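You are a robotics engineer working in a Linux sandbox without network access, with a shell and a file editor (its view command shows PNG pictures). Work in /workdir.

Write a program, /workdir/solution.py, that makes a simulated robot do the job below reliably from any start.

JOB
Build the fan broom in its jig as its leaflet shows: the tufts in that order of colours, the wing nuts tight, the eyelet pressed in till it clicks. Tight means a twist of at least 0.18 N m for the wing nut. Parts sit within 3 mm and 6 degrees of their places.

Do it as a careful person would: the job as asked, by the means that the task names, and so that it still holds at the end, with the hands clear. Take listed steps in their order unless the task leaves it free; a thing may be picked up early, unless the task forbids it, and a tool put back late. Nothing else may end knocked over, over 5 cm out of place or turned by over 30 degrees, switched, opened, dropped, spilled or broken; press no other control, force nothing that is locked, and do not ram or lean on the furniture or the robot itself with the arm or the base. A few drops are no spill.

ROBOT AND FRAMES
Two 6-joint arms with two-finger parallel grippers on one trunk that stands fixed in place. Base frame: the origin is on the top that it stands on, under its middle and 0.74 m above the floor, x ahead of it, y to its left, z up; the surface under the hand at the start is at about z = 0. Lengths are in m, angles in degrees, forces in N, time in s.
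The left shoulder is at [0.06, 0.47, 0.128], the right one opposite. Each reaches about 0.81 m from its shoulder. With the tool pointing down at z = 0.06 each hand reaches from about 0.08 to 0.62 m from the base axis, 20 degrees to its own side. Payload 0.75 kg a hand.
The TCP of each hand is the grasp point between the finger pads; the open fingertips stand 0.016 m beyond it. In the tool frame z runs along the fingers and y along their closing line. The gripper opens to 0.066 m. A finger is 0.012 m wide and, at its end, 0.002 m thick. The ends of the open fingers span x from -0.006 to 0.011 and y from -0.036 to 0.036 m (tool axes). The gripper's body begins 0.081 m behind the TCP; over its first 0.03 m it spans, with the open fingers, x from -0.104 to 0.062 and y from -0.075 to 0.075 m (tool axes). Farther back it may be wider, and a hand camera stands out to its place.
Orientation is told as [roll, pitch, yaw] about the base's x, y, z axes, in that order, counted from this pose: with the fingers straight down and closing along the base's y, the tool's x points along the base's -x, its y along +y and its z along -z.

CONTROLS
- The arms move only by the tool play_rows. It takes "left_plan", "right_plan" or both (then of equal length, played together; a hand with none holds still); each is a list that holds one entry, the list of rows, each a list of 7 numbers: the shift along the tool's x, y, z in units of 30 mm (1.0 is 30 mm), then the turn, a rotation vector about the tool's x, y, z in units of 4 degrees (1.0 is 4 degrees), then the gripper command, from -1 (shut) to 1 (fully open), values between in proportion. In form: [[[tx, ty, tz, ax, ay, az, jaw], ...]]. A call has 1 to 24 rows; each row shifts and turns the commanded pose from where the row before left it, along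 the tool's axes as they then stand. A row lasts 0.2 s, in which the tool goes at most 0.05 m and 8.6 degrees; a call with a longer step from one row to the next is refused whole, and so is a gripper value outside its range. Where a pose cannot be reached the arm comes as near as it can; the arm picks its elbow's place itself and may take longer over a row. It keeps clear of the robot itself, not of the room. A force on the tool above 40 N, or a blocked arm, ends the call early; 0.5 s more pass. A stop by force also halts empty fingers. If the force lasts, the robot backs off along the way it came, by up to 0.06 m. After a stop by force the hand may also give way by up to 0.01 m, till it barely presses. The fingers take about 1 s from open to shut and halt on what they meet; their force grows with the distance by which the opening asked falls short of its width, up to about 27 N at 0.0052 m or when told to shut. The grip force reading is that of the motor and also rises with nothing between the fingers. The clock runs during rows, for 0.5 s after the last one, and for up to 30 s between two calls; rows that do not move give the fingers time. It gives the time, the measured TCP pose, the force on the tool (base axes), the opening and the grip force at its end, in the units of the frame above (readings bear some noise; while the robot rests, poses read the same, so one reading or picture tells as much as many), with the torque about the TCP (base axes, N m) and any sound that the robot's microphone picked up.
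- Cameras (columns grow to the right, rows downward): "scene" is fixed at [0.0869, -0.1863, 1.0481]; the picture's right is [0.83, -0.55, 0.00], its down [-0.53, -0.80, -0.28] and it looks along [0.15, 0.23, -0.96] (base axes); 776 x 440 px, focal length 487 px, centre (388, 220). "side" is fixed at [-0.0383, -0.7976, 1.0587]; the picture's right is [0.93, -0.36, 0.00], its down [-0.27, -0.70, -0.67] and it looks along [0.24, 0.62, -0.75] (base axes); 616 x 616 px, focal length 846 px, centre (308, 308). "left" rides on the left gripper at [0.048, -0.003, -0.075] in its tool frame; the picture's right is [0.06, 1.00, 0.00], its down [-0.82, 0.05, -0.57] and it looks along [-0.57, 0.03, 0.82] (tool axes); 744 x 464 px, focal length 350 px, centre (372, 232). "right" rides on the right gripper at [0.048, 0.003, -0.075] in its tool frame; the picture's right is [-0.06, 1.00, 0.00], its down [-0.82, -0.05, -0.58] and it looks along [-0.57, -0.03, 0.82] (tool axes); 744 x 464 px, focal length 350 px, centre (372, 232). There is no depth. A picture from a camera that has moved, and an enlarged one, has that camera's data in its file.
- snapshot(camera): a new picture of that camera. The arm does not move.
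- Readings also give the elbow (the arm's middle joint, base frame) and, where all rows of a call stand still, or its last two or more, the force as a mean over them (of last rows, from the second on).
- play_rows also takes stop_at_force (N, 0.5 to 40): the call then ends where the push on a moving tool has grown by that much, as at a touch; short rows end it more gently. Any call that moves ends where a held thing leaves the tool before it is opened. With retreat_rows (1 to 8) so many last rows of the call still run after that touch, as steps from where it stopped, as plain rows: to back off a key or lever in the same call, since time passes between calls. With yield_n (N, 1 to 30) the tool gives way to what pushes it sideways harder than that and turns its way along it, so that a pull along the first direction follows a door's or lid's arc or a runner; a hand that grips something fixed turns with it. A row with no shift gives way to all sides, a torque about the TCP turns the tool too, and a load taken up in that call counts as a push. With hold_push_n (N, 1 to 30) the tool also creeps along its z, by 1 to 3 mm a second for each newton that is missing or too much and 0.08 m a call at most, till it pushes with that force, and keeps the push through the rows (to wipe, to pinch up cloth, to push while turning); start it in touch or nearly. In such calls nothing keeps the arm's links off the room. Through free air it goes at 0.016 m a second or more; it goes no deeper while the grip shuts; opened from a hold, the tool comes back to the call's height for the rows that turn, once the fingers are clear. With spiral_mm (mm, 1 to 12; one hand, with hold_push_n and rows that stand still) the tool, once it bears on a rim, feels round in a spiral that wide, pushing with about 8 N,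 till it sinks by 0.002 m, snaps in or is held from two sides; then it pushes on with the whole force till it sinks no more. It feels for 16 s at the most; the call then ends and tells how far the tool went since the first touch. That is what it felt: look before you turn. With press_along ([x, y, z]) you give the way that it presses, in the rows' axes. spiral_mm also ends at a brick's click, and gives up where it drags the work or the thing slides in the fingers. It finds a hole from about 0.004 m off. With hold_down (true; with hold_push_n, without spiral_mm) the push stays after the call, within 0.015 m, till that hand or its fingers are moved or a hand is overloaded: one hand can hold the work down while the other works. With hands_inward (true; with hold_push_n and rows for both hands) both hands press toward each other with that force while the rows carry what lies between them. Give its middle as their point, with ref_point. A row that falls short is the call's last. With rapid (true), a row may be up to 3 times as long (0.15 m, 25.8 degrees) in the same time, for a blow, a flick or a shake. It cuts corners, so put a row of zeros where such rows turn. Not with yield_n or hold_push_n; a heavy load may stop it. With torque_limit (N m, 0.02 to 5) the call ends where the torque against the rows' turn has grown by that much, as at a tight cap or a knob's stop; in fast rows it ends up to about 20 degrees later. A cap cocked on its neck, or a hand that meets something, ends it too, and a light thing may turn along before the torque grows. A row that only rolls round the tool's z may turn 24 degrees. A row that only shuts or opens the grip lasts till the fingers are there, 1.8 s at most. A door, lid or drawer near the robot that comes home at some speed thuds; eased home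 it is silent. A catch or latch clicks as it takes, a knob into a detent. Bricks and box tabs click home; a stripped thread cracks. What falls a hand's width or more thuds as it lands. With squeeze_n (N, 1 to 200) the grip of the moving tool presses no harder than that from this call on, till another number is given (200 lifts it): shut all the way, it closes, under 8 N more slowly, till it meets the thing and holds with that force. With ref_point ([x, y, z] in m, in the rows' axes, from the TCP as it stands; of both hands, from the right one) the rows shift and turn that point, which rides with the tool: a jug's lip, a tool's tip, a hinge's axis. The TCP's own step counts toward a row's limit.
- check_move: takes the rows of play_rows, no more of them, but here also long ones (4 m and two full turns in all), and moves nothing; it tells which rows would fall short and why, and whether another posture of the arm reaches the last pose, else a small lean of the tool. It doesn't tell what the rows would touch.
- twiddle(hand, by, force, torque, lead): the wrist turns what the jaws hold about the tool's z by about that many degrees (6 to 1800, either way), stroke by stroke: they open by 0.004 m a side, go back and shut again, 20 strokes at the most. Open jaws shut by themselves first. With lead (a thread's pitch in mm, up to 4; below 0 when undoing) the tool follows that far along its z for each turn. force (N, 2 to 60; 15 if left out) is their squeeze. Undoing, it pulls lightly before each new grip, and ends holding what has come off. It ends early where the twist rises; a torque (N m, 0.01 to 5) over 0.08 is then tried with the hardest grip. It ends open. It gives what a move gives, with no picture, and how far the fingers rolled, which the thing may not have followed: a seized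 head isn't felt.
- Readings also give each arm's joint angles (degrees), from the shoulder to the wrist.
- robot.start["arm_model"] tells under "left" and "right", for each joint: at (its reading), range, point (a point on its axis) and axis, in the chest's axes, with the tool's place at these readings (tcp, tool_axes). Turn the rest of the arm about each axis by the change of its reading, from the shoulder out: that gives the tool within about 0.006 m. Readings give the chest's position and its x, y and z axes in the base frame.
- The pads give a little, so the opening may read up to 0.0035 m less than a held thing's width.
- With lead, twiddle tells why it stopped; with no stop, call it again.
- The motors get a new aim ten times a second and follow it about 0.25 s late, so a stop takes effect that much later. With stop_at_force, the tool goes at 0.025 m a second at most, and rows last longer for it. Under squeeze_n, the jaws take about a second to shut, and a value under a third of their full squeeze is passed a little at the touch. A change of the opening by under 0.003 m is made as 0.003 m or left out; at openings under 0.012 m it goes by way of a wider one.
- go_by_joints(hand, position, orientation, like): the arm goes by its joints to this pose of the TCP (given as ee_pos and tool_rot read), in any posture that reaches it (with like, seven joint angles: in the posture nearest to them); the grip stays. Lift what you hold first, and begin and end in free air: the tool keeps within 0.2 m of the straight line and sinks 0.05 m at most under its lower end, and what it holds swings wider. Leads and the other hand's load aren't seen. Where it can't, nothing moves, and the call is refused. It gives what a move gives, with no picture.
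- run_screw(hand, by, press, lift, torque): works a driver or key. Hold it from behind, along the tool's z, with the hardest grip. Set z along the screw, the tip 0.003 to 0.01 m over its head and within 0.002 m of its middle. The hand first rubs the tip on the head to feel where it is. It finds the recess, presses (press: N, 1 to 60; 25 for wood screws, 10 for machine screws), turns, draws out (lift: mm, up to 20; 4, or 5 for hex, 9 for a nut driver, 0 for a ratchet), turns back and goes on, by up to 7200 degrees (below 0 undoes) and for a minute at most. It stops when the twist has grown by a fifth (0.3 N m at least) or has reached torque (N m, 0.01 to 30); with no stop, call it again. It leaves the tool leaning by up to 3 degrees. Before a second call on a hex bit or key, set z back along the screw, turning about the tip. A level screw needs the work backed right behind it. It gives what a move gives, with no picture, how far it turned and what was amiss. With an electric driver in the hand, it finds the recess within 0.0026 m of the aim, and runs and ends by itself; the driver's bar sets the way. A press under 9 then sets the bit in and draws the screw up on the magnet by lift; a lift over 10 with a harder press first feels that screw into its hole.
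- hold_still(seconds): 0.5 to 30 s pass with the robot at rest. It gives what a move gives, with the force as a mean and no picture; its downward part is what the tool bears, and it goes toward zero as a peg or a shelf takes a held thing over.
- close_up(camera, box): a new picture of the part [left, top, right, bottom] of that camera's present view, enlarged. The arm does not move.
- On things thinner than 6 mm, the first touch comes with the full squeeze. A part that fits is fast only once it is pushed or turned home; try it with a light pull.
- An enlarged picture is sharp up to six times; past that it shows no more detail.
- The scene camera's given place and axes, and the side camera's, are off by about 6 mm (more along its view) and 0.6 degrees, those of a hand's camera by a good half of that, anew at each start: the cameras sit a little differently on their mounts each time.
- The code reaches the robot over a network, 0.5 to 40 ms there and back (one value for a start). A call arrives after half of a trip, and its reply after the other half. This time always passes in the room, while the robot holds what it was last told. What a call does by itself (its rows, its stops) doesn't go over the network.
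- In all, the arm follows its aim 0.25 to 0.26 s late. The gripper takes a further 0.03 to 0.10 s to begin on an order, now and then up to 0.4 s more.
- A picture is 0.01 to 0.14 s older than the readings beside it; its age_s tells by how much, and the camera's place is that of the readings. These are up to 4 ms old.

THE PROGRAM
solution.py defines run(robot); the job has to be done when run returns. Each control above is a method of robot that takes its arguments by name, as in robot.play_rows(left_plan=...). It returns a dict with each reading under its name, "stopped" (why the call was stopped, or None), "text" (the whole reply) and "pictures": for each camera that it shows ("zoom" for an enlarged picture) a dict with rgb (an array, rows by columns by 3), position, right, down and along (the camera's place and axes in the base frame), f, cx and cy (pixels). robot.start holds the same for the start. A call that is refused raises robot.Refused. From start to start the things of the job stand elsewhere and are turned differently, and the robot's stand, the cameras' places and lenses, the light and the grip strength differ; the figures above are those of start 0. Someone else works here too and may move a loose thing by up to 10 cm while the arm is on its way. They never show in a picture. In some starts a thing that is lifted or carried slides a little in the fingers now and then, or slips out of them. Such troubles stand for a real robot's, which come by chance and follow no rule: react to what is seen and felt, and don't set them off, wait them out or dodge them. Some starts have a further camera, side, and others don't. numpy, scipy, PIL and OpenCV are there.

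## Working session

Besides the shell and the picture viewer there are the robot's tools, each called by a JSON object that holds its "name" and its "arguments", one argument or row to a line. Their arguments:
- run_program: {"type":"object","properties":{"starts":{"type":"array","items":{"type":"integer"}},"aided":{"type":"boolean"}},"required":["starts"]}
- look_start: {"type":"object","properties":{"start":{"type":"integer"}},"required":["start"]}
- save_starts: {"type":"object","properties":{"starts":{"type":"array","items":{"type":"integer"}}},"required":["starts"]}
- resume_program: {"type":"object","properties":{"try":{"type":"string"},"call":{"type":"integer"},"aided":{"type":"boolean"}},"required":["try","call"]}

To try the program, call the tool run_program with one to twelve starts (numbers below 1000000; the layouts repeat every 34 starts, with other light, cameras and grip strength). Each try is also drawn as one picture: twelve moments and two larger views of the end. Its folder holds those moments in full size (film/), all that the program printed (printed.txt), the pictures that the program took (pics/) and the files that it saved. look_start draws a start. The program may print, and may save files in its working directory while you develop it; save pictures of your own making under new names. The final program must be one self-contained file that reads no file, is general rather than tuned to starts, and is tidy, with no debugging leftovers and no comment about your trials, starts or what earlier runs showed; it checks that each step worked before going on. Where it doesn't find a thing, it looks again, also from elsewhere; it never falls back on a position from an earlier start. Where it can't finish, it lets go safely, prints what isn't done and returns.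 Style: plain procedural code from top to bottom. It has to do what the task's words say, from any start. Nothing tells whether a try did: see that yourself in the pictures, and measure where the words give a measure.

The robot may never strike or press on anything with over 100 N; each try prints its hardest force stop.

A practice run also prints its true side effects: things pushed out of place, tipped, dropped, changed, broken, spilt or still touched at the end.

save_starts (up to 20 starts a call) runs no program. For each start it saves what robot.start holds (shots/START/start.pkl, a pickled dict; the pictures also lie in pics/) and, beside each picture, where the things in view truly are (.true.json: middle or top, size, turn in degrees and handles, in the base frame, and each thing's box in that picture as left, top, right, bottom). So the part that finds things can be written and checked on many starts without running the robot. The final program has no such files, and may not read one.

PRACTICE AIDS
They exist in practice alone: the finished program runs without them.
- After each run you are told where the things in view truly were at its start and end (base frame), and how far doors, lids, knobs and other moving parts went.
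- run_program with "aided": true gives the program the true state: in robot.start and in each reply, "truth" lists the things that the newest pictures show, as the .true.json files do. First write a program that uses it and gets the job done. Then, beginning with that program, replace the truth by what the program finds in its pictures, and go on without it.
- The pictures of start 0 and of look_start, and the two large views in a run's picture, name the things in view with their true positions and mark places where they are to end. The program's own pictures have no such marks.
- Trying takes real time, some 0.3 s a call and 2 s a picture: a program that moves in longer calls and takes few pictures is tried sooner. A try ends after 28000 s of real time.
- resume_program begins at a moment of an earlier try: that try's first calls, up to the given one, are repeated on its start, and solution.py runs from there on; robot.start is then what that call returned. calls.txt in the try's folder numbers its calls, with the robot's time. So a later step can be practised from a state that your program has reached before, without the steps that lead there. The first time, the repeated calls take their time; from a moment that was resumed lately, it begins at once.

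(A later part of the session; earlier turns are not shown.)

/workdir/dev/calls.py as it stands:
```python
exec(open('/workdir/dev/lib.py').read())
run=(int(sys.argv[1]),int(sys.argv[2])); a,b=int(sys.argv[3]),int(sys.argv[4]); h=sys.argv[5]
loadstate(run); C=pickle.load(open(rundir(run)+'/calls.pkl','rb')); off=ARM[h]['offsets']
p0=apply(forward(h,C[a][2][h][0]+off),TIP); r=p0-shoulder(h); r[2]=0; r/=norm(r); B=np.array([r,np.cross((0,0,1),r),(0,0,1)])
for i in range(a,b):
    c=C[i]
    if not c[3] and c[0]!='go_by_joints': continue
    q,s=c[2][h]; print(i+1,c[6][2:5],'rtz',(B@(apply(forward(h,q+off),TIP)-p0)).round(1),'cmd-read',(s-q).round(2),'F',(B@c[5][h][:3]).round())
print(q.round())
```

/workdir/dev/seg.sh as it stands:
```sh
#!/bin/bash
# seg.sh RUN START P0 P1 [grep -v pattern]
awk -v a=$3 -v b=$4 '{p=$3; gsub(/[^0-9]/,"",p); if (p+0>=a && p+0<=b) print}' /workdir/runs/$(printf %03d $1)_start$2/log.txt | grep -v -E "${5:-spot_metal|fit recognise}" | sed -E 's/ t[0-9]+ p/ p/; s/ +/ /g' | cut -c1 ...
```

```bash
cd /workdir; cat src/d_arm.py; cat dev/hook.py
```

```text
# ---------------------------------------------------------------- the arms

SIGN = {'left': -1, 'right': 1}
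JOINT_LOW = np.array([-170, -95, 30, -150, 12, -172])
JOINT_HIGH = np.array([170, 66, 160, 150, 121, 172])
SAG = np.array([0, -1., -.55, 0, 0, 0])
FRICTION = np.array([.12, .7, .35, .15, .2, .25])
FINE = np.array([.025, .03, .08, .1, .1, .3])
FULL_OPEN = 66.
TIP = np.array([3.7, 0, 15.2])
BODY = np.array([(0, y, -100, 22) for y in (-55, -28, 0, 28, 55)] + [(0, 0, z, 35) for z in (-130, -165, -200)]
                + [(50, 0, -78, 14), (30, 0, -88, 12), (-80, 0, -108, 27), (-50, 0, -120, 18)])
FINGER_TIP = block(-1.26, 8.75, -.1, 1.58, 15.22, 15.22)[:4]
FINGER_NECK = block(-14, 15.7, 3.46, 17.34, -20, -20)[:4]
FINGER_ROOT = block(-23, 20, 5, 33, -62, -27)
FINGER = np.vstack([FINGER_TIP + (FINGER_NECK - FINGER_TIP) * share for share in (0, .12, .25, .45, .7, 1)] + [FINGER_ROOT])
FINGER = np.vstack([FINGER, (FINGER[::2] + FINGER[1::2]) / 2])


def shoulder(hand):
    return np.array([60., -470. * SIGN[hand], 128.])


def links(hand, q):
    """Poses of the elbow, the wrist and the tool at these joint angles."""
    s = SIGN[hand]
    elbow = shift(*shoulder(hand)) @ turn('z', s * q[0]) @ turn('y', q[1]) @ shift(60, 0, 300)
    wrist = elbow @ turn('y', q[2]) @ shift(z=300)
    return elbow, wrist, wrist @ turn('z', s * q[3]) @ turn('y', q[4]) @ turn('z', s * q[5]) @ shift(z=199.7)


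def forward(hand, q):
    return links(hand, q)[2]


def inverse(hand, pose):
    s, wrist = SIGN[hand], apply(pose, [0, 0, -199.7]) - shoulder(hand)
    reach, upper = norm(wrist), np.hypot(60, 300)
    bearing, drop = np.degrees([np.arctan2(wrist[1], wrist[0]), np.arccos(wrist[2] / reach)])
    at_shoulder, at_wrist = (np.degrees(np.arccos(np.clip((a * a + reach * reach - b * b) / (2 * a * reach), -1, 1)))
                             for a, b in ((upper, 300), (300, upper)))
    q1 = drop - at_shoulder - np.degrees(np.arctan2(60, 300))
    rest = (turn('z', bearing) @ turn('y', drop + at_wrist)).T @ pose
    return np.array([s * bearing, q1, drop + at_wrist - q1, s * np.degrees(np.arctan2(rest[1, 2], rest[0, 2])),
                     np.degrees(np.arccos(np.clip(rest[2, 2], -1, 1))), s * np.degrees(np.arctan2(rest[2, 1], -rest[2, 0]))])


def tool(hand):
    """Where the tool truly is."""
    return forward(hand, ARM[hand]['q'] + ARM[hand]['offsets'])


def joints_for(hand, pose):
    """The joint readings at which the tool truly has this pose, or None if it is out of reach."""
    true = inverse(hand, pose)
    q = true - ARM[hand]['offsets']
    return q if min(true[2], q[2]) > JOINT_LOW[2] and (q > JOINT_LOW).all() and (q < JOINT_HIGH).all() else None


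def within_reach(hand, poses):
    """The first of these poses that the arm reaches."""
    for pose in poses:
        if joints_for(hand, pose) is not None:
            return pose
    raise Trouble('a pose is out of reach')


def read_pose(reply, hand):
    pose = shift(*np.array(reply[hand + '_ee_pos']) * 1000)
    pose[:3, :3] = Rotation.from_euler('xyz', reply[hand + '_tool_rot'], degrees=True).as_matrix()
    return pose @ turn('y', 180)


def call(control, **arguments):
    """One call of the robot; its readings are noted."""
    robot = ROOM['robot']
    try:
        reply = getattr(robot, control)(**arguments)
    except robot.Refused as refusal:
        raise Trouble(f'{control} was refused: {refusal}')
    ROOM['heard'] += ''.join(line for line in reply.get('text', '').splitlines() if line.startswith('heard'))
    for hand in HANDS:
        if hand + '_ee_pos' in reply:
            ARM[hand].update(q=inverse(hand, read_pose(reply, hand)), width=reply[hand + '_gripper_width'] * 1000,
                             joints=reply[hand + '_joint angles'])
    return reply


def play(hand, poses, pace=45., **options):
    """Send the arm through these commanded poses; gives why it did not get through, or None."""
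    arm, rows = ARM[hand], []
    for pose in poses:
        step = untwist(inv(arm['sent']) @ pose)
        count = int(max(1, np.ceil(norm(step[:3]) / pace), np.ceil(norm(step[3:]) / 8.4)))
        for k in range(count):
            along = apply(twist([0, 0, 0, *(-step[3:] * k / count)]), step[:3])
            rows.append(row(hand, np.r_[along, step[3:]] / count))
        arm['sent'] = pose
    return play_rows(hand, rows, **options)


def row(hand, step):
    return [*map(float, step[:3] / 30), *map(float, step[3:] / 4), ARM[hand]['jaw'] / 33 - 1]


def play_rows(hand, rows, **options):
    """Play rows that end at the pose noted as sent; gives why the arm did not get there, or None."""
    arm, reason = ARM[hand], None
    for first in range(0, len(rows), 24):
        reply = call('play_rows', **{hand + '_plan': [rows[first:first + 24]]}, **options)
        reason = reply['stopped'] or next((key for key in reply if key.startswith(hand + ' hand out of reach')), None)
        if reason:
            break
    miss = untwist(inv(arm['sent']) @ forward(hand, arm['q'] + SAG))
    if reason or norm(miss[:3]) > 25 or norm(miss[3:]) > 6:
        resync(hand)
    return reason


def resync(hand):
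    """Tell the arm its commanded pose outright, so that rows count from a known one."""
    for height in (0, 4, 12):
        pose = ARM[hand]['sent'] = shift(z=height) @ forward(hand, ARM[hand]['q'] + SAG)
        angles = Rotation.from_matrix((pose @ turn('y', 180))[:3, :3]).as_euler('xyz', degrees=True)
        try:
            call('go_by_joints', hand=hand, position=(pose[:3, 3] / 1000).tolist(), orientation=angles.tolist(),
                 like=list(ARM[hand]['joints']))
            return
        except Trouble:
            continue


def glide(hand, path, pace=45., urge=1., **options):
    """Run through joint angles, leading each joint by its sag and its friction."""
    poses, last = [], ARM[hand]['q']
    for q in path:
        poses.append(forward(hand, q + SAG + urge * FRICTION * np.clip((q - last) / FINE, -1, 1)))
        last = q
    return play(hand, poses, pace, **options)


def between(hand, start, end, pace=45.):
    """Joint angles from start to end, about a row apart."""
    poses = [forward(hand, start + (end - start) * share) for share in np.linspace(0, 1, 7)]
    steps = np.array([untwist(inv(a) @ b) for a, b in zip(poses, poses[1:])])
    count = int(6 * max(norm(steps[:, :3], axis=1).max() / pace, norm(steps[:, 3:], axis=1).max() / 8.4) * 1.1) + 1
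    return [start + (end - start) * (k + 1) / count for k in range(count)]


def straight(hand, start, goal, pace):
    """Joint angles along the straight way between two true poses, or None if some are out of reach."""
    step = untwist(inv(start) @ goal)
    count = int(max(norm(step[:3]) / pace, norm(step[3:]) / 7)) + 1
    path = [joints_for(hand, start @ twist(step * (k + 1) / count)) for k in range(count)]
    return None if any(q is None for q in path) else path


def slide(hand, goal, pace=20., **options):
    path = straight(hand, tool(hand), goal, pace)
    if path is None:
        raise Trouble('a pose is out of reach')
    return glide(hand, path, **options)


def settle(hand, goal, tolerance, tries=8):
    """Nudge the joints till the fingertips are at the goal."""
    aim, urge = joints_for(hand, goal), np.ones(6)
    for _ in range(tries if aim is not None else 0):
        miss = apply(tool(hand), TIP) - apply(goal, TIP)
        if norm(miss[:2]) < tolerance and abs(miss[2]) < tolerance + .3:
            return True
        before = ARM[hand]['q']
        glide(hand, [aim], urge=urge)
        stuck = np.abs(ARM[hand]['q'] - before) < .3 * np.abs(aim - before) - FINE / 2
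        urge = np.where(stuck, np.minimum(urge + .3, 2.2), 1)
    return False


def go(hand, goal, pace, tolerance):
    slide(hand, goal, pace)
    settle(hand, goal, tolerance)


def touch_down(hand, goal):
    """Go down to a pose and a little beyond it, till something stops the fingers."""
    for depth in (1, 3, 5):
        slide(hand, shift(z=-depth) @ goal)
        if apply(tool(hand), TIP)[2] > apply(goal, TIP)[2] - depth + 1:
            break


def relax(hand):
    """Stay in place without pressing on anything."""
    glide(hand, [ARM[hand]['q']])


def jaws(hand, width, **options):
    ARM[hand]['jaw'] = float(width)
    return play(hand, [ARM[hand]['sent']], **options)


def roll(hand, angle, step=24., **options):
    """Turn the wrist alone, clockwise as seen from above; gives the reason of a stop, or None."""
    count = int(np.ceil(abs(angle) / step))
    ARM[hand]['sent'] = ARM[hand]['sent'] @ turn('z', angle)
    return play_rows(hand, [row(hand, np.array([0, 0, 0, 0, 0, angle / count]))] * count, **options)


def faces(corners):
    return np.unique(ConvexHull(corners).equations.round(4), axis=0)


def distance(solids, points):
    """About how far each point is from the nearest of some convex solids, given by their faces."""
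    planes, firsts = np.vstack(solids), np.cumsum([0] + [len(solid) for solid in solids[:-1]])
    return np.maximum.reduceat(points @ planes[:, :3].T + planes[:, 3], firsts, axis=1).min(1)


def finger_points(width):
    side = np.c_[FINGER + (0, width / 2, 0), np.zeros(len(FINGER))]
    return np.vstack([side, side * (1, -1, 1, 1)])


def clearance(hand, q, solids, points):
    """The least room between the solids and the arm with these (x, y, z, radius) points on its tool."""
    elbow, wrist, pose = links(hand, q + ARM[hand]['offsets'])
    forearm = np.linspace(elbow[:3, 3], wrist[:3, 3], 6)
    spine = np.vstack([forearm, apply(elbow, [(-60, 0, 0)])])
    return (distance(solids, np.vstack([apply(pose, points[:, :3]), spine])) - np.r_[points[:, 3], [30] * 6, 45]).min()


def bulk(hand):
    """The gripper and what it holds, as points on the tool."""
    return np.vstack([BODY, finger_points(max(ARM[hand]['jaw'], ARM[hand]['width'])), ARM[hand]['load']])


def inward(hand, pose):
    """The level direction from a pose to the arm's shoulder."""
    return np.r_[shoulder(hand)[:2] - pose[:2, 3], 0] / norm(shoulder(hand)[:2] - pose[:2, 3])


def raised(hand, pose):
    """Joint angles up from the pose till all is above the work: straight up as far as the reach and the room allow."""
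    points, path = bulk(hand), []
    while (distance(ROOM['low'], apply(pose, points[:, :3])) - points[:, 3]).min() < 22 and len(path) < 12:
        steps = [(way, shift(*(inward(hand, pose) * way + (0, 0, 15))) @ pose) for way in (0, 6, 12, 20, -6, -12, -20)]
        steps = [(way, higher, joints_for(hand, higher)) for way, higher in steps if joints_for(hand, higher) is not None]
        if not steps:
            break
        _, pose, q = min(steps, key=lambda step: abs(step[0]) / 4 - min(clearance(hand, step[2], ROOM['tall'], points), 6))
        path.append(q)
    return path


def tucked(hand, q):
    """The arm drawn in at the same bearing and wrist roll."""
    return np.array([q[0], -18., 104., 0., 94., q[5]])


def lifted(hand, q, height):
    """The arm with its tool higher by so much, and drawn in as far as that needs."""
    pose = forward(hand, q + ARM[hand]['offsets'])
    higher = (joints_for(hand, shift(*(inward(hand, pose) * way + (0, 0, height))) @ pose) for way in (0, 15, 30, 60))
    return next((joints for joints in higher if joints is not None), tucked(hand, q))


def travel(hand, goal, tries=2):
    """Go up, over and down to a true pose, by the lowest route that keeps clear of the room."""
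    end = joints_for(hand, within_reach(hand, [goal]))
    up, down = [ARM[hand]['q']] + raised(hand, tool(hand)), raised(hand, goal)[::-1] + [end]
    other = HANDS[hand == 'left']
    solids = ROOM['tall'] + ROOM['low'] + [faces(arm_hull(other))]
    ends, routes = (up[-1], down[0]), []
    drawn_in = [tucked(hand, q) for q in ends]
    for via in ([], *([lifted(hand, q, height) for q in ends] for height in (20, 45)), drawn_in[:1], drawn_in[1:], drawn_in):
        stops = [up[-1]] + via + [down[0]]
        route = [q for a, b in zip(stops, stops[1:]) for q in between(hand, a, b)]
        room = [clearance(hand, q, solids, bulk(hand)) for q in [up[-1]] + route]
        routes.append((min(room) - min(room[0], room[-1], 18), route))
        if routes[-1][0] > -3:
            break
    reason = glide(hand, up[1:] + max(routes, key=lambda r: r[0])[1] + down[1:])
    if reason and tries > 1 and 'out of reach' in reason:
        return travel(hand, goal, tries - 1)
    if reason:
        raise Trouble(f'the {hand} arm did not get there: {reason}')
    if min(q[2] for q in up + down) < 48:
        resync(hand)


def is_allowed(hand, q):
    """Whether the robot lets the arm take this posture; near its own body it has to be asked."""
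    if clearance(hand, q, ROOM['body'], np.vstack([BODY, finger_points(FULL_OPEN)])) > 18:
        return True
    stops = [ARM[hand]['q'], tucked(hand, ARM[hand]['q']), tucked(hand, q), lifted(hand, q, 90), q]
    poses = [ARM[hand]['sent']] + [forward(hand, a + (b - a) * k / 4) for a, b in zip(stops, stops[1:]) for k in range(1, 5)]
    rows = [row(hand, untwist(inv(a) @ b)) for a, b in zip(poses, poses[1:])]
    return 'fall short' not in call('check_move', **{hand + '_plan': [rows]})['text']


def arm_hull(hand):
    elbow, wrist, pose = links(hand, ARM[hand]['q'])
    spine = np.vstack([shoulder(hand), elbow[:3, 3], wrist[:3, 3], apply(pose, bulk(hand)[:, :3])])
    return (spine[:, None] + 30 * np.vstack([np.eye(3), -np.eye(3)])).reshape(-1, 3)


def is_parked(hand):
    return np.abs(ARM[hand]['q'] - tucked(hand, np.zeros(6))).max() < 8


def park(hand):
    """Draw the arm in at its own side of the table."""
    if not is_parked(hand):
        travel(hand, forward(hand, tucked(hand, np.zeros(6)) + ARM[hand]['offsets']))


def lay_out_room():
    """The fixed things as convex solids: the tall ones, and what lies low on the table."""
    jig, leaflet = ROOM['jig'], ROOM['jig'] @ ROOM['leaflet']
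    mast = [lathed([(50, 0), (50, 45)]), lathed([(34, 0), (34, 95)]),
            np.vstack([lathed([(20, 90)]), lathed([(30, 700)], (-100, 0))])]
    bases = [lathed([(r, 0), (r, z)], shoulder(hand)[:2], 8) for hand in HANDS for r, z in ((108, 15), (70, 150))]
    stand = [(x, y, z) for y in (-212, 212) for x, z in ((-2, 0), (-2, 8), (150, 270), (195, 0))]
    walls = [apply(jig, block(-900, 900, 718, 1000, -10, 900)), apply(leaflet, block(200, 400, -1000, 1000, -10, 900))]
    other_work = apply(jig, block(-170, 250, -900, -560, 0, 110))
    ROOM['tall'] = [faces(solid) for solid in mast + bases + walls + [apply(leaflet, stand), other_work]]
    ROOM['body'] = [faces(solid) for solid in mast + [lathed([(132, 0), (96, 175)], shoulder(hand)[:2]) for hand in HANDS]]
    ROOM['fittings'] = [faces(apply(jig, corners)) for corners, _ in jig_solids()]
    ROOM['low'] = [faces(block(-900, 1500, -1500, 1500, -100, 25)), faces(apply(jig, prism(PLATE, 0, 42))),
                   faces(apply(jig, block(-108, 108, 45, 130, 0, 66)))]


def take_turn(hand):
    """Only one arm is out over the table at a time."""
    park(HANDS[hand == 'left'])



# ================= DEV HOOKS =================
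import pickle as _pk, time as _time, sys as _sys, os as _os, re as _re
LOG=[]; CALLS=[]; _T0=_time.time()
np.set_printoptions(precision=2,suppress=True,linewidth=200)
_call=call
def call(control,**a):
    moment(); t=_time.time(); reply=_call(control,**a)
    ROOM['after']={h:(ARM[h]['sent'],ARM[h]['jaw']) for h in HANDS}
    ROOM['t']=reply.get('t',ROOM.get('t',0)); ROOM['reply']=reply
    if 'truth' in reply: ROOM['truth']=reply['truth']
    CALLS.append((control,_time.time()-t,{h:(ARM[h]['q'].copy(),inverse(h,ARM[h]['sent'])) for h in HANDS},[k[:-5] for k in a if k.endswith('_plan')],reply.get('stopped'),{h:reply.get(h+'_contact_force',[0]*3)+reply.get(h+'_ft_torque',[0]*3) for h in HANDS},_stack()))
    if reply.get('stopped'): say('STOP',reply['stopped'][:110],_stack()[:3])
    for k in reply:
        if 'out of reach' in k: say('SHORT',k[:5],str(reply[k])[:90],_stack()[:5])
    for l in reply.get('text','').splitlines():
        if l.startswith('heard'): say(l)
    return reply
_LOGF=open('log.txt','w')
def say(*a): print('[%d t%.0f p%d]'%(len(CALLS),ROOM.get('t',0),len(LOG)),*a,flush=True,file=_LOGF)
def _stack():
    f=_sys._getframe(2); tag=[]
    while f and len(tag)<7:
        if f.f_code.co_name not in('traced','_run') and f.f_code.co_name[0]!='<': tag.append(f.f_code.co_name)
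        f=f.f_back
    return tag
_prepare=prepare
def prepare(camera,raw):
    pic=_prepare(camera,raw); r=dict(raw); r['rgb']=cv2.imencode('.png',np.asarray(raw['rgb']))[1]
    LOG.append(dict(camera=camera,raw=r,pose=pic['pose'],gains=CAMERA[camera]['gains'],stack=_stack(),call=len(CALLS),truth=ROOM.get('truth'),
        arm={k:v for k,v in ARM[camera].items() if k!='part'} if camera in HANDS else None,jig=ROOM.get('jig'),fits=[]))
    pic['log']=LOG[-1]
    return pic
_fit=fit_model
def fit_model(model,pic,guess,doubt,reaches,frame=None,edges=outline,play=()):
    pics=[pic]; out=_fit(model,pic,guess,doubt,reaches,frame,edges,play); fr=guess if frame is None else frame
    name=next(((p['kind'],p['colour']) for p in PARTS if p['model']['planes'] is model.get('planes')),('jig',None)); who=_stack()
    for pic in pics:
        if 'log' in pic: pic['log']['fits'].append(dict(name=name,who=who[:2],guess=guess,pose=out[0],share=out[1],points=model['points']))
    if 'set_up' not in who and 'look_at_nut' not in who[:2] and 'look_at_seat' not in who[:2] and 'track' not in who and 'recognise' not in who: say('  fit',who[who[0]=='fit_part'],name[0],'%.2f'%out[1],out[2],untwist(inv(fr)@out[0]@inv(guess)@fr).round(1),*([out[4].round(1)] if len(play) else []))
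    return out
def trace(name,show):
    f=globals().get(name)
    if f is None: return
    def traced(*a,**k):
        t=_time.process_time()
        try: out=f(*a,**k)
        except Trouble as e: say(name,'TROUBLE',e); raise
        s=show(out,*a,**k)
        if s is not None: say(name,*s,*(['cpu %.1f'%(_time.process_time()-t)] if _time.process_time()-t>2 else []))
        return out
    globals()[name]=traced
def where(p): return None if p['pose'] is None else (middle_of(p).round().astype(int).tolist(),round(heading(p['pose'])),round(lean(p['pose'])))
trace('recognise',lambda o,pic,point,r,parts:(o[1],'%.2f'%o[0],point.round()) if o[0]>.6 else None)
trace('scan',lambda o,cam,cells:(cam,'missing',[p['kind'] for p in PARTS if p['pose'] is None]))
trace('search',lambda o,parts,near=None:(o,[(p['kind'],where(p)) for p in parts]))
def _tt(part):
    w={'clamp':'bar'}.get(part['kind'],name(part).replace(' tuft',''))
    T=[t for t in ROOM.get('truth') or [] if w in t['name']]; m=(ROOM['jig']@part['seat'])[:2,3]
    T=sorted(T,key=lambda t:norm(np.array(t['centre'][:2])*1000-m))[:1]
    return [(np.round(np.array(t['centre'])*1000).astype(int).tolist(),t['yaw'],t['tilt'],t.get('foot_top_z')) for t in T]
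trace('plan',lambda o,part,seats,aside=False:('TROUBLE no plan',where(part)) if o is None else ('=====',name(part),where(part),o[0],'seat' if o[4] else 'rest %s'%o[3][:2,3].round(),'w%d/%d'%(o[1]['width'],o[1]['opening']),'lean %d,%d'%(lean(o[2]@o[1]['pose']),lean(o[3]@o[1]['pose'])),'cost %.0f'%ROOM.get('plan cost',0)))
trace('pick',lambda o,hand,part,hold:(o,'width %.1f'%ARM[hand]['width']))
trace('find_again',lambda o,hand,part:(where(part),))
def _rt(hand,v): return apply(turn('z',-bearing(hand,tool(hand)[:3,3])),v).round(1)
trace('sink',lambda o,hand,goal,drop:(' ',round(drop,1),_rt(hand,held_off(hand,goal)[:3])))
trace('lower',lambda o,hand,goal:(_rt(hand,held_off(hand,goal)[:3]),untwist(inv(goal)@tool(hand)@ARM[hand]['held'])[3:].round(1)))
trace('look_at_seat',lambda o,hand,seat,guess:(['%.2f'%f['share'] for f in LOG[-1]['fits']],(o@seat-guess@seat)[:3,3].round(1),ROOM['play'].round(1)))
_BO=[]
trace('binding_off',lambda o,pic,part,seat:_BO.append(round(float(o),1)))
def _bo(o): s=list(_BO); _BO.clear(); return (s,'MOVED' if len(seated('tuft'))<7 else '')
trace('check_tufts',_bo)
trace('try_seat',lambda o,hand,seat,aim:(bool(o),aim))
trace('find_mark',lambda o,hand,jig:(o[:2,3].round(1),))
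trace('check_seat',lambda o,hand,part,seat,jig:(o,untwist(inv(ROOM['jig']@seat)@part['pose']).round(1),_tt(part)))
trace('look_at_nut',lambda o,hand,part,stud:('foot %.1f'%o[1],'yaw %.0f'%heading(o[0]),_tt(part)))
trace('roll',lambda o,hand,angle,step=24.,**k:('%.0f'%angle,k,'at %.1f'%wrist_angle(hand),'w %.1f'%ARM[hand]['width'],ROOM['reply'][hand+'_contact_force']) if k else None)
def _held(hand):
    part=ARM[hand]['part']; p=tool(hand)@ARM[hand]['held']; w={'clamp':'bar'}.get(part['kind'],name(part).replace(' tuft',''))
    c=apply(p,{'tuft':(0,83.5,0),'clamp':(0,86,4.5),'eyelet':(0,0,10.5)}.get(part['kind'],MIDDLE[part['kind']]))
    T=sorted([t for t in ROOM.get('truth') or [] if w in t['name']],key=lambda t:norm(np.array(t['centre'])*1000-c))[:1]
    tl=np.degrees(np.arcsin(abs(p[2,1]))) if part['kind']=='tuft' else lean(p)
    return [('err',(c-np.array(t['centre'])*1000).round().astype(int).tolist(),'tilt %.0f/%d'%(tl,t['tilt'])) for t in T]
_lih=look_in_hand
def look_in_hand(hand):
    old=ARM[hand]['held']; ok=_lih(hand); pin=shift(*ARM[hand]['hold']['pinch']); d=untwist(inv(pin)@ARM[hand]['held']@inv(old)@pin)
    say('held',[s for s in _stack() if s not in('check_hold','look_in_hand')][:1],d[[0,2,4]].round(1),'SLID' if max(abs(d[0]),abs(d[2]),abs(d[4])/3)>2.2 else '','%.2f/%d'%(max(f['share'] for f in LOG[-1]['fits']),len(LOG[-1]['fits'])),'' if ok else 'UNSEEN',_held(hand)); return ok
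for _n in('tighten','press_home','feels_tight','put_aside','put_down','insert','bring','look_in_hand','travel','check_hold'): trace(_n,(lambda o,*a,**k:(o,)) if _n in('tighten','press_home','feels_tight','put_aside') else lambda o,*a,**k:None)
MOMENTS={}
def moment():
    arms={h:dict(ARM[h]) for h in HANDS}
    for h,(s,j) in ROOM.get('after',{}).items(): arms[h].update(sent=s,jaw=j)
    idx={h:[i for i,p in enumerate(PARTS) if p is arms[h].get('part')] for h in HANDS}
    MOMENTS['%.2f'%ROOM.get('t',0)]=(arms,{k:v for k,v in ROOM.items() if k not in('robot','reply','truth')},[dict(p) for p in PARTS],len(CALLS),idx,{c:dict(v) for c,v in CAMERA.items()})
def dump():
    moment(); _pk.dump(MOMENTS,open('moments.pkl','wb'))
    _pk.dump(LOG,open('log.pkl','wb')); _pk.dump(CALLS,open('calls.pkl','wb'))
    _pk.dump((ARM,{k:v for k,v in ROOM.items() if k not in('robot','reply')},CAMERA,PARTS),open('state.pkl','wb'))
    say('real %.0f s, in calls %.0f s'%(_time.time()-_T0,sum(c[1] for c in CALLS)))
START=int((_re.findall(r'start(\d+)',_os.getcwd()) or [-1])[-1])
def tell_truth(word):
    J=[t for t in ROOM.get('truth') or [] if word in t['name']]
    h=ROOM.get('near'); J=[t for t in J if h is None or norm(np.array(t['centre'][:2])*1000-h)<40]
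    say('TRUTH',[(t['name'][:6],t['centre'],t['yaw'],t['tilt'],t['foot_top_z']) for t in J])
def restore(robot,run=None):
    if not robot.start.get('t',0)>0: return False
    import glob
    for f in sorted(glob.glob('/workdir/runs/%s_start%d/moments.pkl'%('%03d'%run if run else '*',START)))[::-1]:
        M=_pk.load(open(f,'rb')); k=min(M,key=lambda k:abs(float(k)-robot.start['t']))
        if abs(float(k)-robot.start['t'])<.45: break
    else: raise Exception('no moment %s'%robot.start['t'])
    a,r,p,n,idx,cams=M[k]
    ARM.update(a); ROOM.update(r,robot=robot,reply=robot.start); PARTS[:]=p; CALLS[:]=[('x',0,None,[],None)]*n; CAMERA.update(cams)
    for q in PARTS: q.update({k:v for k,v in make_part(q['kind'],q['colour']).items() if k in('solids','model','pieces')})
    for h in HANDS: ARM[h]['part']=PARTS[idx[h][0]] if idx[h] else None
    for q,n in zip(PARTS,list_parts()): q['seat']=n['seat']
    ROOM.setdefault('misses',[]); ROOM['play']=np.r_[ROOM.get('play',[]),np.zeros(6)][:6]; rebuild_jig(); lay_out_room()
    say('restored from',f); return True

class Cap(BaseException): pass
_fit_in=fit_in; _TRIES={}
def fit_in(part):
    k=id(part); _TRIES[k]=_TRIES.get(k,0)+1
    if _TRIES[k]>CAP_TRIES+2*(part['kind']=='nut') or _time.time()-_T0>CAP_REAL: say('CAP TROUBLE capped'); raise Cap()
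    return _fit_in(part)
CAP_TRIES,CAP_REAL=5,3000
```

```bash
cd /workdir; python3 dev/sum.py 44 32; dev/seg.sh 44 32 168 200 | cut -c1-220 | head -120
```

```text
== 32 S BL@26+ YL@35+ YR@44+ RL@53+ RL@62+ GL@71+ GL@80+ cR@93+ wR@107+ wR@121+ wR@135+ nwr(21)@149~ nR@154+T nr(17)@172? nr(16)@173 nR@178{fingers missed nut} nR@180xxxxxxxx{nut would not go in} nR@223{fingers missed nut} nR@225{fingers missed nut} nR@227{nut slipped out of fingers}{capped} real 1560 s
[806 p168] look_at_nut foot 45.7 yaw 167 [([419, -64, 55], 167.0, 0, [0.045, 0.065])]
[806 p168] tighten True cpu 4.2
[808 p169] look_at_seat ['0.87', '0.89', '0.89'] [0.7 0.5 0.1] [-0.1 -0.6 0.5 -0.5 -0.5 -0.3]
[811 p171] look_at_seat ['0.85', '0.85', '0.85'] [ 0.1 1.5 -0.3] [-0.2 -0.9 0.3 -0.7 -0.8 -0.2]
[812 p172] check_tufts [1.8, 1.8, 2.8, 1.3, 0.3, 0.3, inf, 0.8] 
[818 p172] plan ===== nut ([158, -283, 7], 164, 90) right rest [ 530. -515.] w36/50 lean 34,45 cost 17 cpu 4.1
[820 p173] recognise nut 1.59 [ 158. -283. 7.]
[820 p173] find_again ([158, -283, 7], 165, 90)
[820 p173] pick False width 65.8
[829 p173] plan ===== nut ([158, -283, 7], 165, 90) right rest [ 530. -515.] w36/50 lean 34,45 cost 16 cpu 4.6
[831 p174] recognise nut 1.60 [ 158. -283. 7.]
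[831 p174] find_again ([158, -283, 7], 165, 90)
[833 p175] fit pick nut 0.98 238 [-0.4 0.1 0.9 0.4 0.1 -0. ]
[842 p176] held ['pick'] [ 0.9 1.3 -0.2] 0.95/4 [('err', [4, 1, 0], 'tilt 89/89')]
[842 p176] pick True width 34.0 cpu 2.4
[845 p177] held ['put_down'] [-0.1 0.1 -0.1] 0.92/1 [('err', [3, 0, -2], 'tilt 10/10')]
[851 p178] recognise nut 1.24 [ 537. -515. 14.]
[851 p178] find_again ([534, -516, 10], 114, 0)
[851 p178] plan ===== nut ([534, -516, 10], 114, 0) right seat w14/28 lean 0,0 cost 1
[853 p179] recognise nut 1.13 [ 534. -516. 10.]
[853 p179] find_again ([535, -516, 10], -66, 0)
[863 p180] fit pick nut 0.89 187 [-0.1 0.3 -1.5 -0.2 0.2 0.1]
[872 p180] pick TROUBLE the fingers missed the nut
[872 p180] bring TROUBLE the fingers missed the nut
[872 p180] plan ===== nut ([535, -516, 10], -66, 0) right seat w14/28 lean 0,0 cost 1
[874 p181] recognise nut 1.37 [ 535. -516. 10.]
[874 p181] find_again ([537, -516, 10], 114, 0)
[884 p182] fit pick nut 0.88 208 [ 0.2 0.2 -1.1 -0.2 0.1 0.1]
[893 p183] held ['pick'] [-0. 0.4 0.2] 0.92/1 [('err', [4, -1, -2], 'tilt 1/0')]
[893 p183] pick True width 12.4
[895 p184] held ['look_past'] [-0. 0. 0.4] 0.94/1 [('err', [4, 0, 1], 'tilt 0/0')]
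[896 p185] look_at_seat ['0.80', '0.80', '0.80'] [0.1 0.6 0.4] [-0. -0.9 0.6 -0.5 -0.6 -0.3]
[897 p186] find_mark [ 0. -0.1]
[900 p186] sink 2.2 [-1.3 -3.2 2.3]
[901 p186] sink 2.3 [-1.1 -3.1 0.2]
[901 p186] lower [-1.1 -3.1 0.2] [ 0.1 -0.6 0.5]
[902 p187] held ['try_seat'] [-0. -0. 0.3] 0.92/1 [('err', [3, 0, 1], 'tilt 0/0')]
[903 p187] sink 2.5 [ 0.4 -3. 9.8]
[904 p187] sink 2.5 [ 0.7 -2.5 7.2]
[905 p187] sink 2.5 [ 0.4 -2.8 5.7]
[906 p187] sink 2.5 [ 0.5 -2.4 4.8]
[907 p187] sink 2.5 [ 1. -2.4 4.7]
[907 p187] lower [ 1. -2.4 4.7] [-0. -1.1 0.6]
[908 p188] held ['try_seat'] [-1.4 -0.3 2.5] 0.91/3 [('err', [3, 0, 0], 'tilt 2/2')]
[909 p188] try_seat False (-0.2, 0)
[911 p189] held ['look_past'] [-0. 0. 0.] 0.85/1 [('err', [3, 0, 1], 'tilt 0/0')]
[912 p190] look_at_seat ['0.80', '0.81', '0.82'] [0. 0.8 0.4] [-0.1 -0.6 0.5 -0.7 -0.5 -0.4]
[913 p191] find_mark [0.3 0. ]
[916 p191] sink 2.5 [-1.2 -3.4 3.8]
[917 p191] sink 2.5 [ 0.1 -3.3 2.3]
[918 p191] sink 2.3 [ 0.2 -3.2 0.6]
[918 p191] lower [ 0.2 -3.2 0.6] [-0.1 -0.5 0.6]
[919 p192] held ['try_seat'] [-0. 0. -0.1] 0.91/1 [('err', [4, 0, 1], 'tilt 1/0')]
[920 p192] sink 2.5 [ 0.2 -3.2 9.2]
[921 p192] sink 2.5 [-0.1 -3.1 7.2]
[922 p192] sink 2.5 [ 0.5 -3. 5. ]
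[923 p192] sink 2.5 [ 0.6 -3. 4.9]
[924 p192] sink 2.5 [ 0.7 -3. 4.9]
[925 p192] sink 2.5 [ 0.8 -2.9 4.9]
[925 p192] lower [ 0.8 -2.9 4.9] [-0.1 -1. 0.7]
[926 p193] held ['try_seat'] [-0. -0.1 0.9] 0.89/1 [('err', [4, 0, 0], 'tilt 0/0')]
[927 p193] try_seat False (-1.1, 0)
[929 p194] held ['look_past'] [-0. 0. 0.] 0.91/1 [('err', [4, -1, 1], 'tilt 0/0')]
[930 p195] look_at_seat ['0.84', '0.84', '0.83'] [-0.2 0.4 0.5] [-0.2 -0.4 0.4 -0.8 -0.4 -0.5]
[931 p196] find_mark [0.4 0.2]
[934 p196] sink 2.5 [-2.8 -3.4 3.8]
[935 p196] sink 2.5 [-1.4 -2.9 1.3]
[936 p196] sink 1.5 [ 1.4 -2.8 0.7]
[936 p196] lower [ 1.4 -2.8 0.7] [-0.1 -1.5 0.7]
[937 p197] held ['try_seat'] [-0. -0. -0.1] 0.92/1 [('err', [3, 0, 0], 'tilt 2/1')]
[938 p197] sink 2.5 [ 1. -2.8 9.7]
[939 p197] sink 2.5 [-1. -2.8 4.8]
[940 p197] sink 2.5 [ 0.2 -2.8 4.7]
[941 p197] sink 2.5 [ 1. -2.6 4.7]
[942 p197] sink 2.5 [ 1.7 -2.7 4.5]
[942 p197] lower [ 1.7 -2.7 4.5] [-0.1 -1.7 0.7]
[943 p198] held ['try_seat'] [-0.3 -0.6 5.6] 0.87/1 [('err', [3, 0, 0], 'tilt 4/4')]
[944 p198] try_seat False (0.8, 0)
[946 p199] held ['look_past'] [-0. -0.1 0.7] 0.88/1 [('err', [3, 0, 1], 'tilt 1/1')]
[947 p200] look_at_seat ['0.86', '0.86', '0.86'] [-0.2 0.6 0.5] [-0.3 -0.9 0.5 -0.8 -0.4 -0.5]
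```

```bash
cd /workdir/dev; python3 calls.py 44 32 893 945 right | cut -c1-200; dev/seg.sh 44 32 200 230 2>/dev/null | head -5; cd ..; dev/seg.sh 44 32 222 240 'sink|look_at_seat' | cut -c1-200 | head -70
```

```text
894 ['glide', 'travel', 'look_past'] rtz [0. 0. 0.] cmd-read [ 0.08  0.25 -1.34 -0.18  0.6   0.92] F [1. 0. 3.]
898 ['glide', 'slide', 'try_seat'] rtz [-23.9  -3.1   2.5] cmd-read [ 0.11 -1.4  -1.25 -0.02  0.56  1.13] F [14. -0. -1.]
899 ['glide', 'slide', 'try_seat'] rtz [-26.2  -4.1  -7.4] cmd-read [ 0.17 -0.07 -1.56 -0.11  0.92  0.51] F [ 5. -1.  2.]
900 ['sink', 'lower', 'try_seat'] rtz [-23.6  -4.2  -7.4] cmd-read [ 0.38  0.04 -1.29 -0.11  0.5   0.83] F [ 2. -0.  3.]
901 ['sink', 'lower', 'try_seat'] rtz [-23.3  -4.1  -9.5] cmd-read [ 0.37 -0.08 -1.05 -0.11  0.03  0.83] F [-4. -1.  1.]
903 ['sink', 'lower', 'try_seat'] rtz [-21.8  -4.  -11. ] cmd-read [ 0.36 -0.09 -0.82 -0.11 -0.09  0.81] F [ 2. -0.  3.]
904 ['sink', 'lower', 'try_seat'] rtz [-21.5  -3.6 -13.6] cmd-read [ 0.36  0.07 -1.11 -0.22  0.41  0.84] F [ 2. -0.  3.]
905 ['sink', 'lower', 'try_seat'] rtz [-21.8  -3.9 -15.1] cmd-read [ 0.36  0.18 -1.1  -0.22  0.42  0.82] F [-0. -0.  2.]
906 ['sink', 'lower', 'try_seat'] rtz [-21.7  -3.5 -16. ] cmd-read [ 0.26  0.26 -0.91 -0.12  0.23  0.79] F [ 2. -0.  9.]
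907 ['sink', 'lower', 'try_seat'] rtz [-21.3  -3.5 -16.1] cmd-read [ 0.32  0.46 -0.78 -0.12  0.19  0.85] F [ 4. -0. 13.]
909 ['glide', 'slide', 'try_seat'] rtz [-24.   -4.6 -12.5] cmd-read [ 0.26 -1.58 -1.79 -0.31  0.67  0.82] F [ 4.  0. -6.]
910 ['glide', 'travel', 'look_past'] rtz [-2.  -3.1  0.1] cmd-read [ 0.17  0.3  -1.33 -0.26  0.46  1.06] F [ 1. -0.  3.]
914 ['glide', 'slide', 'try_seat'] rtz [-24.4  -1.6   2.6] cmd-read [ 0.36 -1.68 -0.67 -0.1  -0.05  0.86] F [14.  0. -0.]
915 ['glide', 'slide', 'try_seat'] rtz [-25.8  -2.8  -5. ] cmd-read [ 0.18 -0.09 -1.07 -0.12  0.56  0.85] F [-2.  1.  1.]
916 ['sink', 'lower', 'try_seat'] rtz [-25.   -3.   -6.2] cmd-read [ 0.35 -0.05 -0.91  0.01  0.16  1.14] F [-3.  0.  2.]
917 ['sink', 'lower', 'try_seat'] rtz [-23.7  -2.9  -7.8] cmd-read [ 0.4   0.06 -0.91 -0.01  0.25  0.85] F [1. 0. 3.]
918 ['sink', 'lower', 'try_seat'] rtz [-23.7  -2.8  -9.5] cmd-read [ 0.37  0.15 -0.96  0.01  0.32  0.93] F [ 2. -1.  3.]
920 ['sink', 'lower', 'try_seat'] rtz [-23.7  -2.8 -12. ] cmd-read [ 0.38  0.16 -0.95  0.01  0.33  0.95] F [ 1. -0.  4.]
921 ['sink', 'lower', 'try_seat'] rtz [-24.   -2.7 -14. ] cmd-read [ 0.37  0.24 -1.    0.01  0.31  0.95] F [-0.  0.  4.]
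922 ['sink', 'lower', 'try_seat'] rtz [-23.3  -2.6 -16.2] cmd-read [ 0.36  0.13 -0.75  0.01  0.15  0.94] F [-0. -0.  8.]
923 ['sink', 'lower', 'try_seat'] rtz [-23.3  -2.6 -16.3] cmd-read [ 0.35  0.41 -0.74  0.04  0.16  0.93] F [ 4. -1. 12.]
924 ['sink', 'lower', 'try_seat'] rtz [-23.2  -2.5 -16.2] cmd-read [ 0.35  0.61 -0.58  0.06 -0.    0.93] F [-2. -0. 11.]
925 ['sink', 'lower', 'try_seat'] rtz [-23.1  -2.5 -16.3] cmd-read [ 0.4   0.83 -0.46 -0.03 -0.1   1.01] F [ 2. -1. 16.]
927 ['glide', 'slide', 'try_seat'] rtz [-25.5  -3.2 -11.9] cmd-read [ 0.08 -1.71 -1.42  0.01  0.31  0.45] F [ 4.  0. -6.]
928 ['glide', 'travel', 'look_past'] rtz [-2.  -5.   0.5] cmd-read [ 0.28  0.32 -1.25 -0.05  0.4   0.9 ] F [ 1. -0.  3.]
932 ['glide', 'slide', 'try_seat'] rtz [-24.7  -2.4   3.1] cmd-read [ 0.46 -1.51 -0.88 -0.08  0.17  1.2 ] F [14.  0.  0.]
933 ['glide', 'slide', 'try_seat'] rtz [-28.1  -3.8  -6.5] cmd-read [ 0.2  -0.04 -1.54 -0.09  0.67  0.85] F [-6.  0. -0.]
934 ['sink', 'lower', 'try_seat'] rtz [-25.   -3.   -6.3] cmd-read [ 0.34  0.16 -1.36 -0.    0.37  0.83] F [-2.  0.  1.]
935 ['sink', 'lower', 'try_seat'] rtz [-23.6  -2.5  -8.8] cmd-read [ 0.39 -0.09 -0.95 -0.11 -0.29  1.09] F [-5. -1.  1.]
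936 ['sink', 'lower', 'try_seat'] rtz [-20.9  -2.4  -9.5] cmd-read [ 0.32  0.07 -1.11 -0.04  0.34  0.89] F [ 2. -1.  2.]
938 ['sink', 'lower', 'try_seat'] rtz [-21.3  -2.4 -11.5] cmd-read [ 0.39  0.18 -1.19 -0.15  0.58  1.06] F [ 2. -0.  4.]
939 ['sink', 'lower', 'try_seat'] rtz [-23.2  -2.3 -16.3] cmd-read [ 0.32 -0.16 -1.04 -0.09  0.13  1.02] F [-8.  0.  0.]
940 ['sink', 'lower', 'try_seat'] rtz [-22.   -2.4 -16.4] cmd-read [ 0.37 -0.03 -0.8  -0.14 -0.13  0.99] F [0. 0. 3.]
941 ['sink', 'lower', 'try_seat'] rtz [-21.2  -2.2 -16.5] cmd-read [ 0.3   0.18 -0.68 -0.08 -0.12  0.92] F [1. 0. 9.]
942 ['sink', 'lower', 'try_seat'] rtz [-20.6  -2.2 -16.7] cmd-read [ 0.36  0.42 -0.63 -0.14  0.09  1.03] F [ 4. -0. 13.]
944 ['glide', 'slide', 'try_seat'] rtz [-22.8  -2.8 -12. ] cmd-read [ 0.1  -1.73 -1.4  -0.12  0.33  0.62] F [ 3.  0. -5.]
945 ['glide', 'travel', 'look_past'] rtz [-2.2 -5.1  0.4] cmd-read [ 0.43  0.25 -1.02 -0.48  0.19  0.98] F [ 1. -0.  3.]
[55. 27. 78.  0. 67. 10.]
[1029 p222] held ['try_seat'] [-0. 0. -0.2] 0.86/1 [('err', [3, 0, 0], 'tilt 1/1')]
[1035 p222] lower [ 1.9 -2.4 4.8] [ 0.1 -2.1 0.9]
[1036 p223] held ['try_seat'] [-0.1 -0.3 1.9] 0.82/1 [('err', [3, 1, 0], 'tilt 1/0')]
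[1037 p223] try_seat False (-1.1, -1.3)
[1037 p223] insert TROUBLE the nut would not go in
[1037 p223] bring TROUBLE the nut would not go in
[1043 p223] put_aside None
[1043 p223] plan ===== nut ([542, -517, 10], -65, 0) right seat w14/28 lean 0,0 cost 1
[1046 p224] recognise nut 1.43 [ 542. -517. 10.]
[1046 p224] find_again ([543, -519, 10], 112, 0)
[1056 p225] fit pick nut 0.87 200 [ 0.1 -0.1 -1.2 -0.2 0.1 -0.1]
[1065 p225] pick TROUBLE the fingers missed the nut
[1065 p225] bring TROUBLE the fingers missed the nut
[1065 p225] plan ===== nut ([543, -519, 10], 112, 0) right seat w14/28 lean 10,10 cost 1
[1068 p226] recognise nut 1.11 [ 543. -519. 10.]
[1068 p226] find_again ([546, -518, 10], -66, 0)
[1078 p227] fit pick nut 0.93 171 [ 0.2 0.4 -1.5 -0.1 -0. -0. ]
[1087 p227] pick TROUBLE the fingers missed the nut
[1087 p227] bring TROUBLE the fingers missed the nut
[1087 p227] plan ===== nut ([546, -518, 10], -66, 0) right seat w14/28 lean 4,4 cost 1
[1089 p228] recognise nut 1.27 [ 546. -518. 10.]
[1089 p228] find_again ([548, -518, 10], -63, 0)
[1099 p229] fit pick nut 0.88 186 [ 0. 0.5 -1.3 -0.1 0.1 -0.1]
[1108 p230] held ['pick'] [0.8 0.7 0.1] 0.89/3 [('err', [4, 0, -1], 'tilt 0/1')]
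[1108 p230] pick True width 11.8
[1112 p231] held ['look_past'] [ 0.1 -0. 0.1] 0.93/1 [('err', [4, 0, 0], 'tilt 0/0')]
[1114 p233] find_mark [0. 0.]
[1119 p233] lower [ 0.3 -0.1 0.1] [-0.2 0.6 0.1]
[1120 p234] held ['try_seat'] [-0. 0.1 -0. ] 0.86/1 [('err', [4, 0, 1], 'tilt 1/1')]
[1126 p234] lower [ 3.3 -1.3 1.9] [-0.2 -0.2 -0.3]
[1126 p234] look_in_hand TROUBLE the nut slipped out of the fingers
[1126 p234] try_seat TROUBLE the nut slipped out of the fingers
[1126 p234] insert TROUBLE the nut slipped out of the fingers
[1126 p234] bring TROUBLE the nut slipped out of the fingers
[1127 p234] CAP TROUBLE capped
[1127 p234] real 1560 s, in calls 1300 s
```

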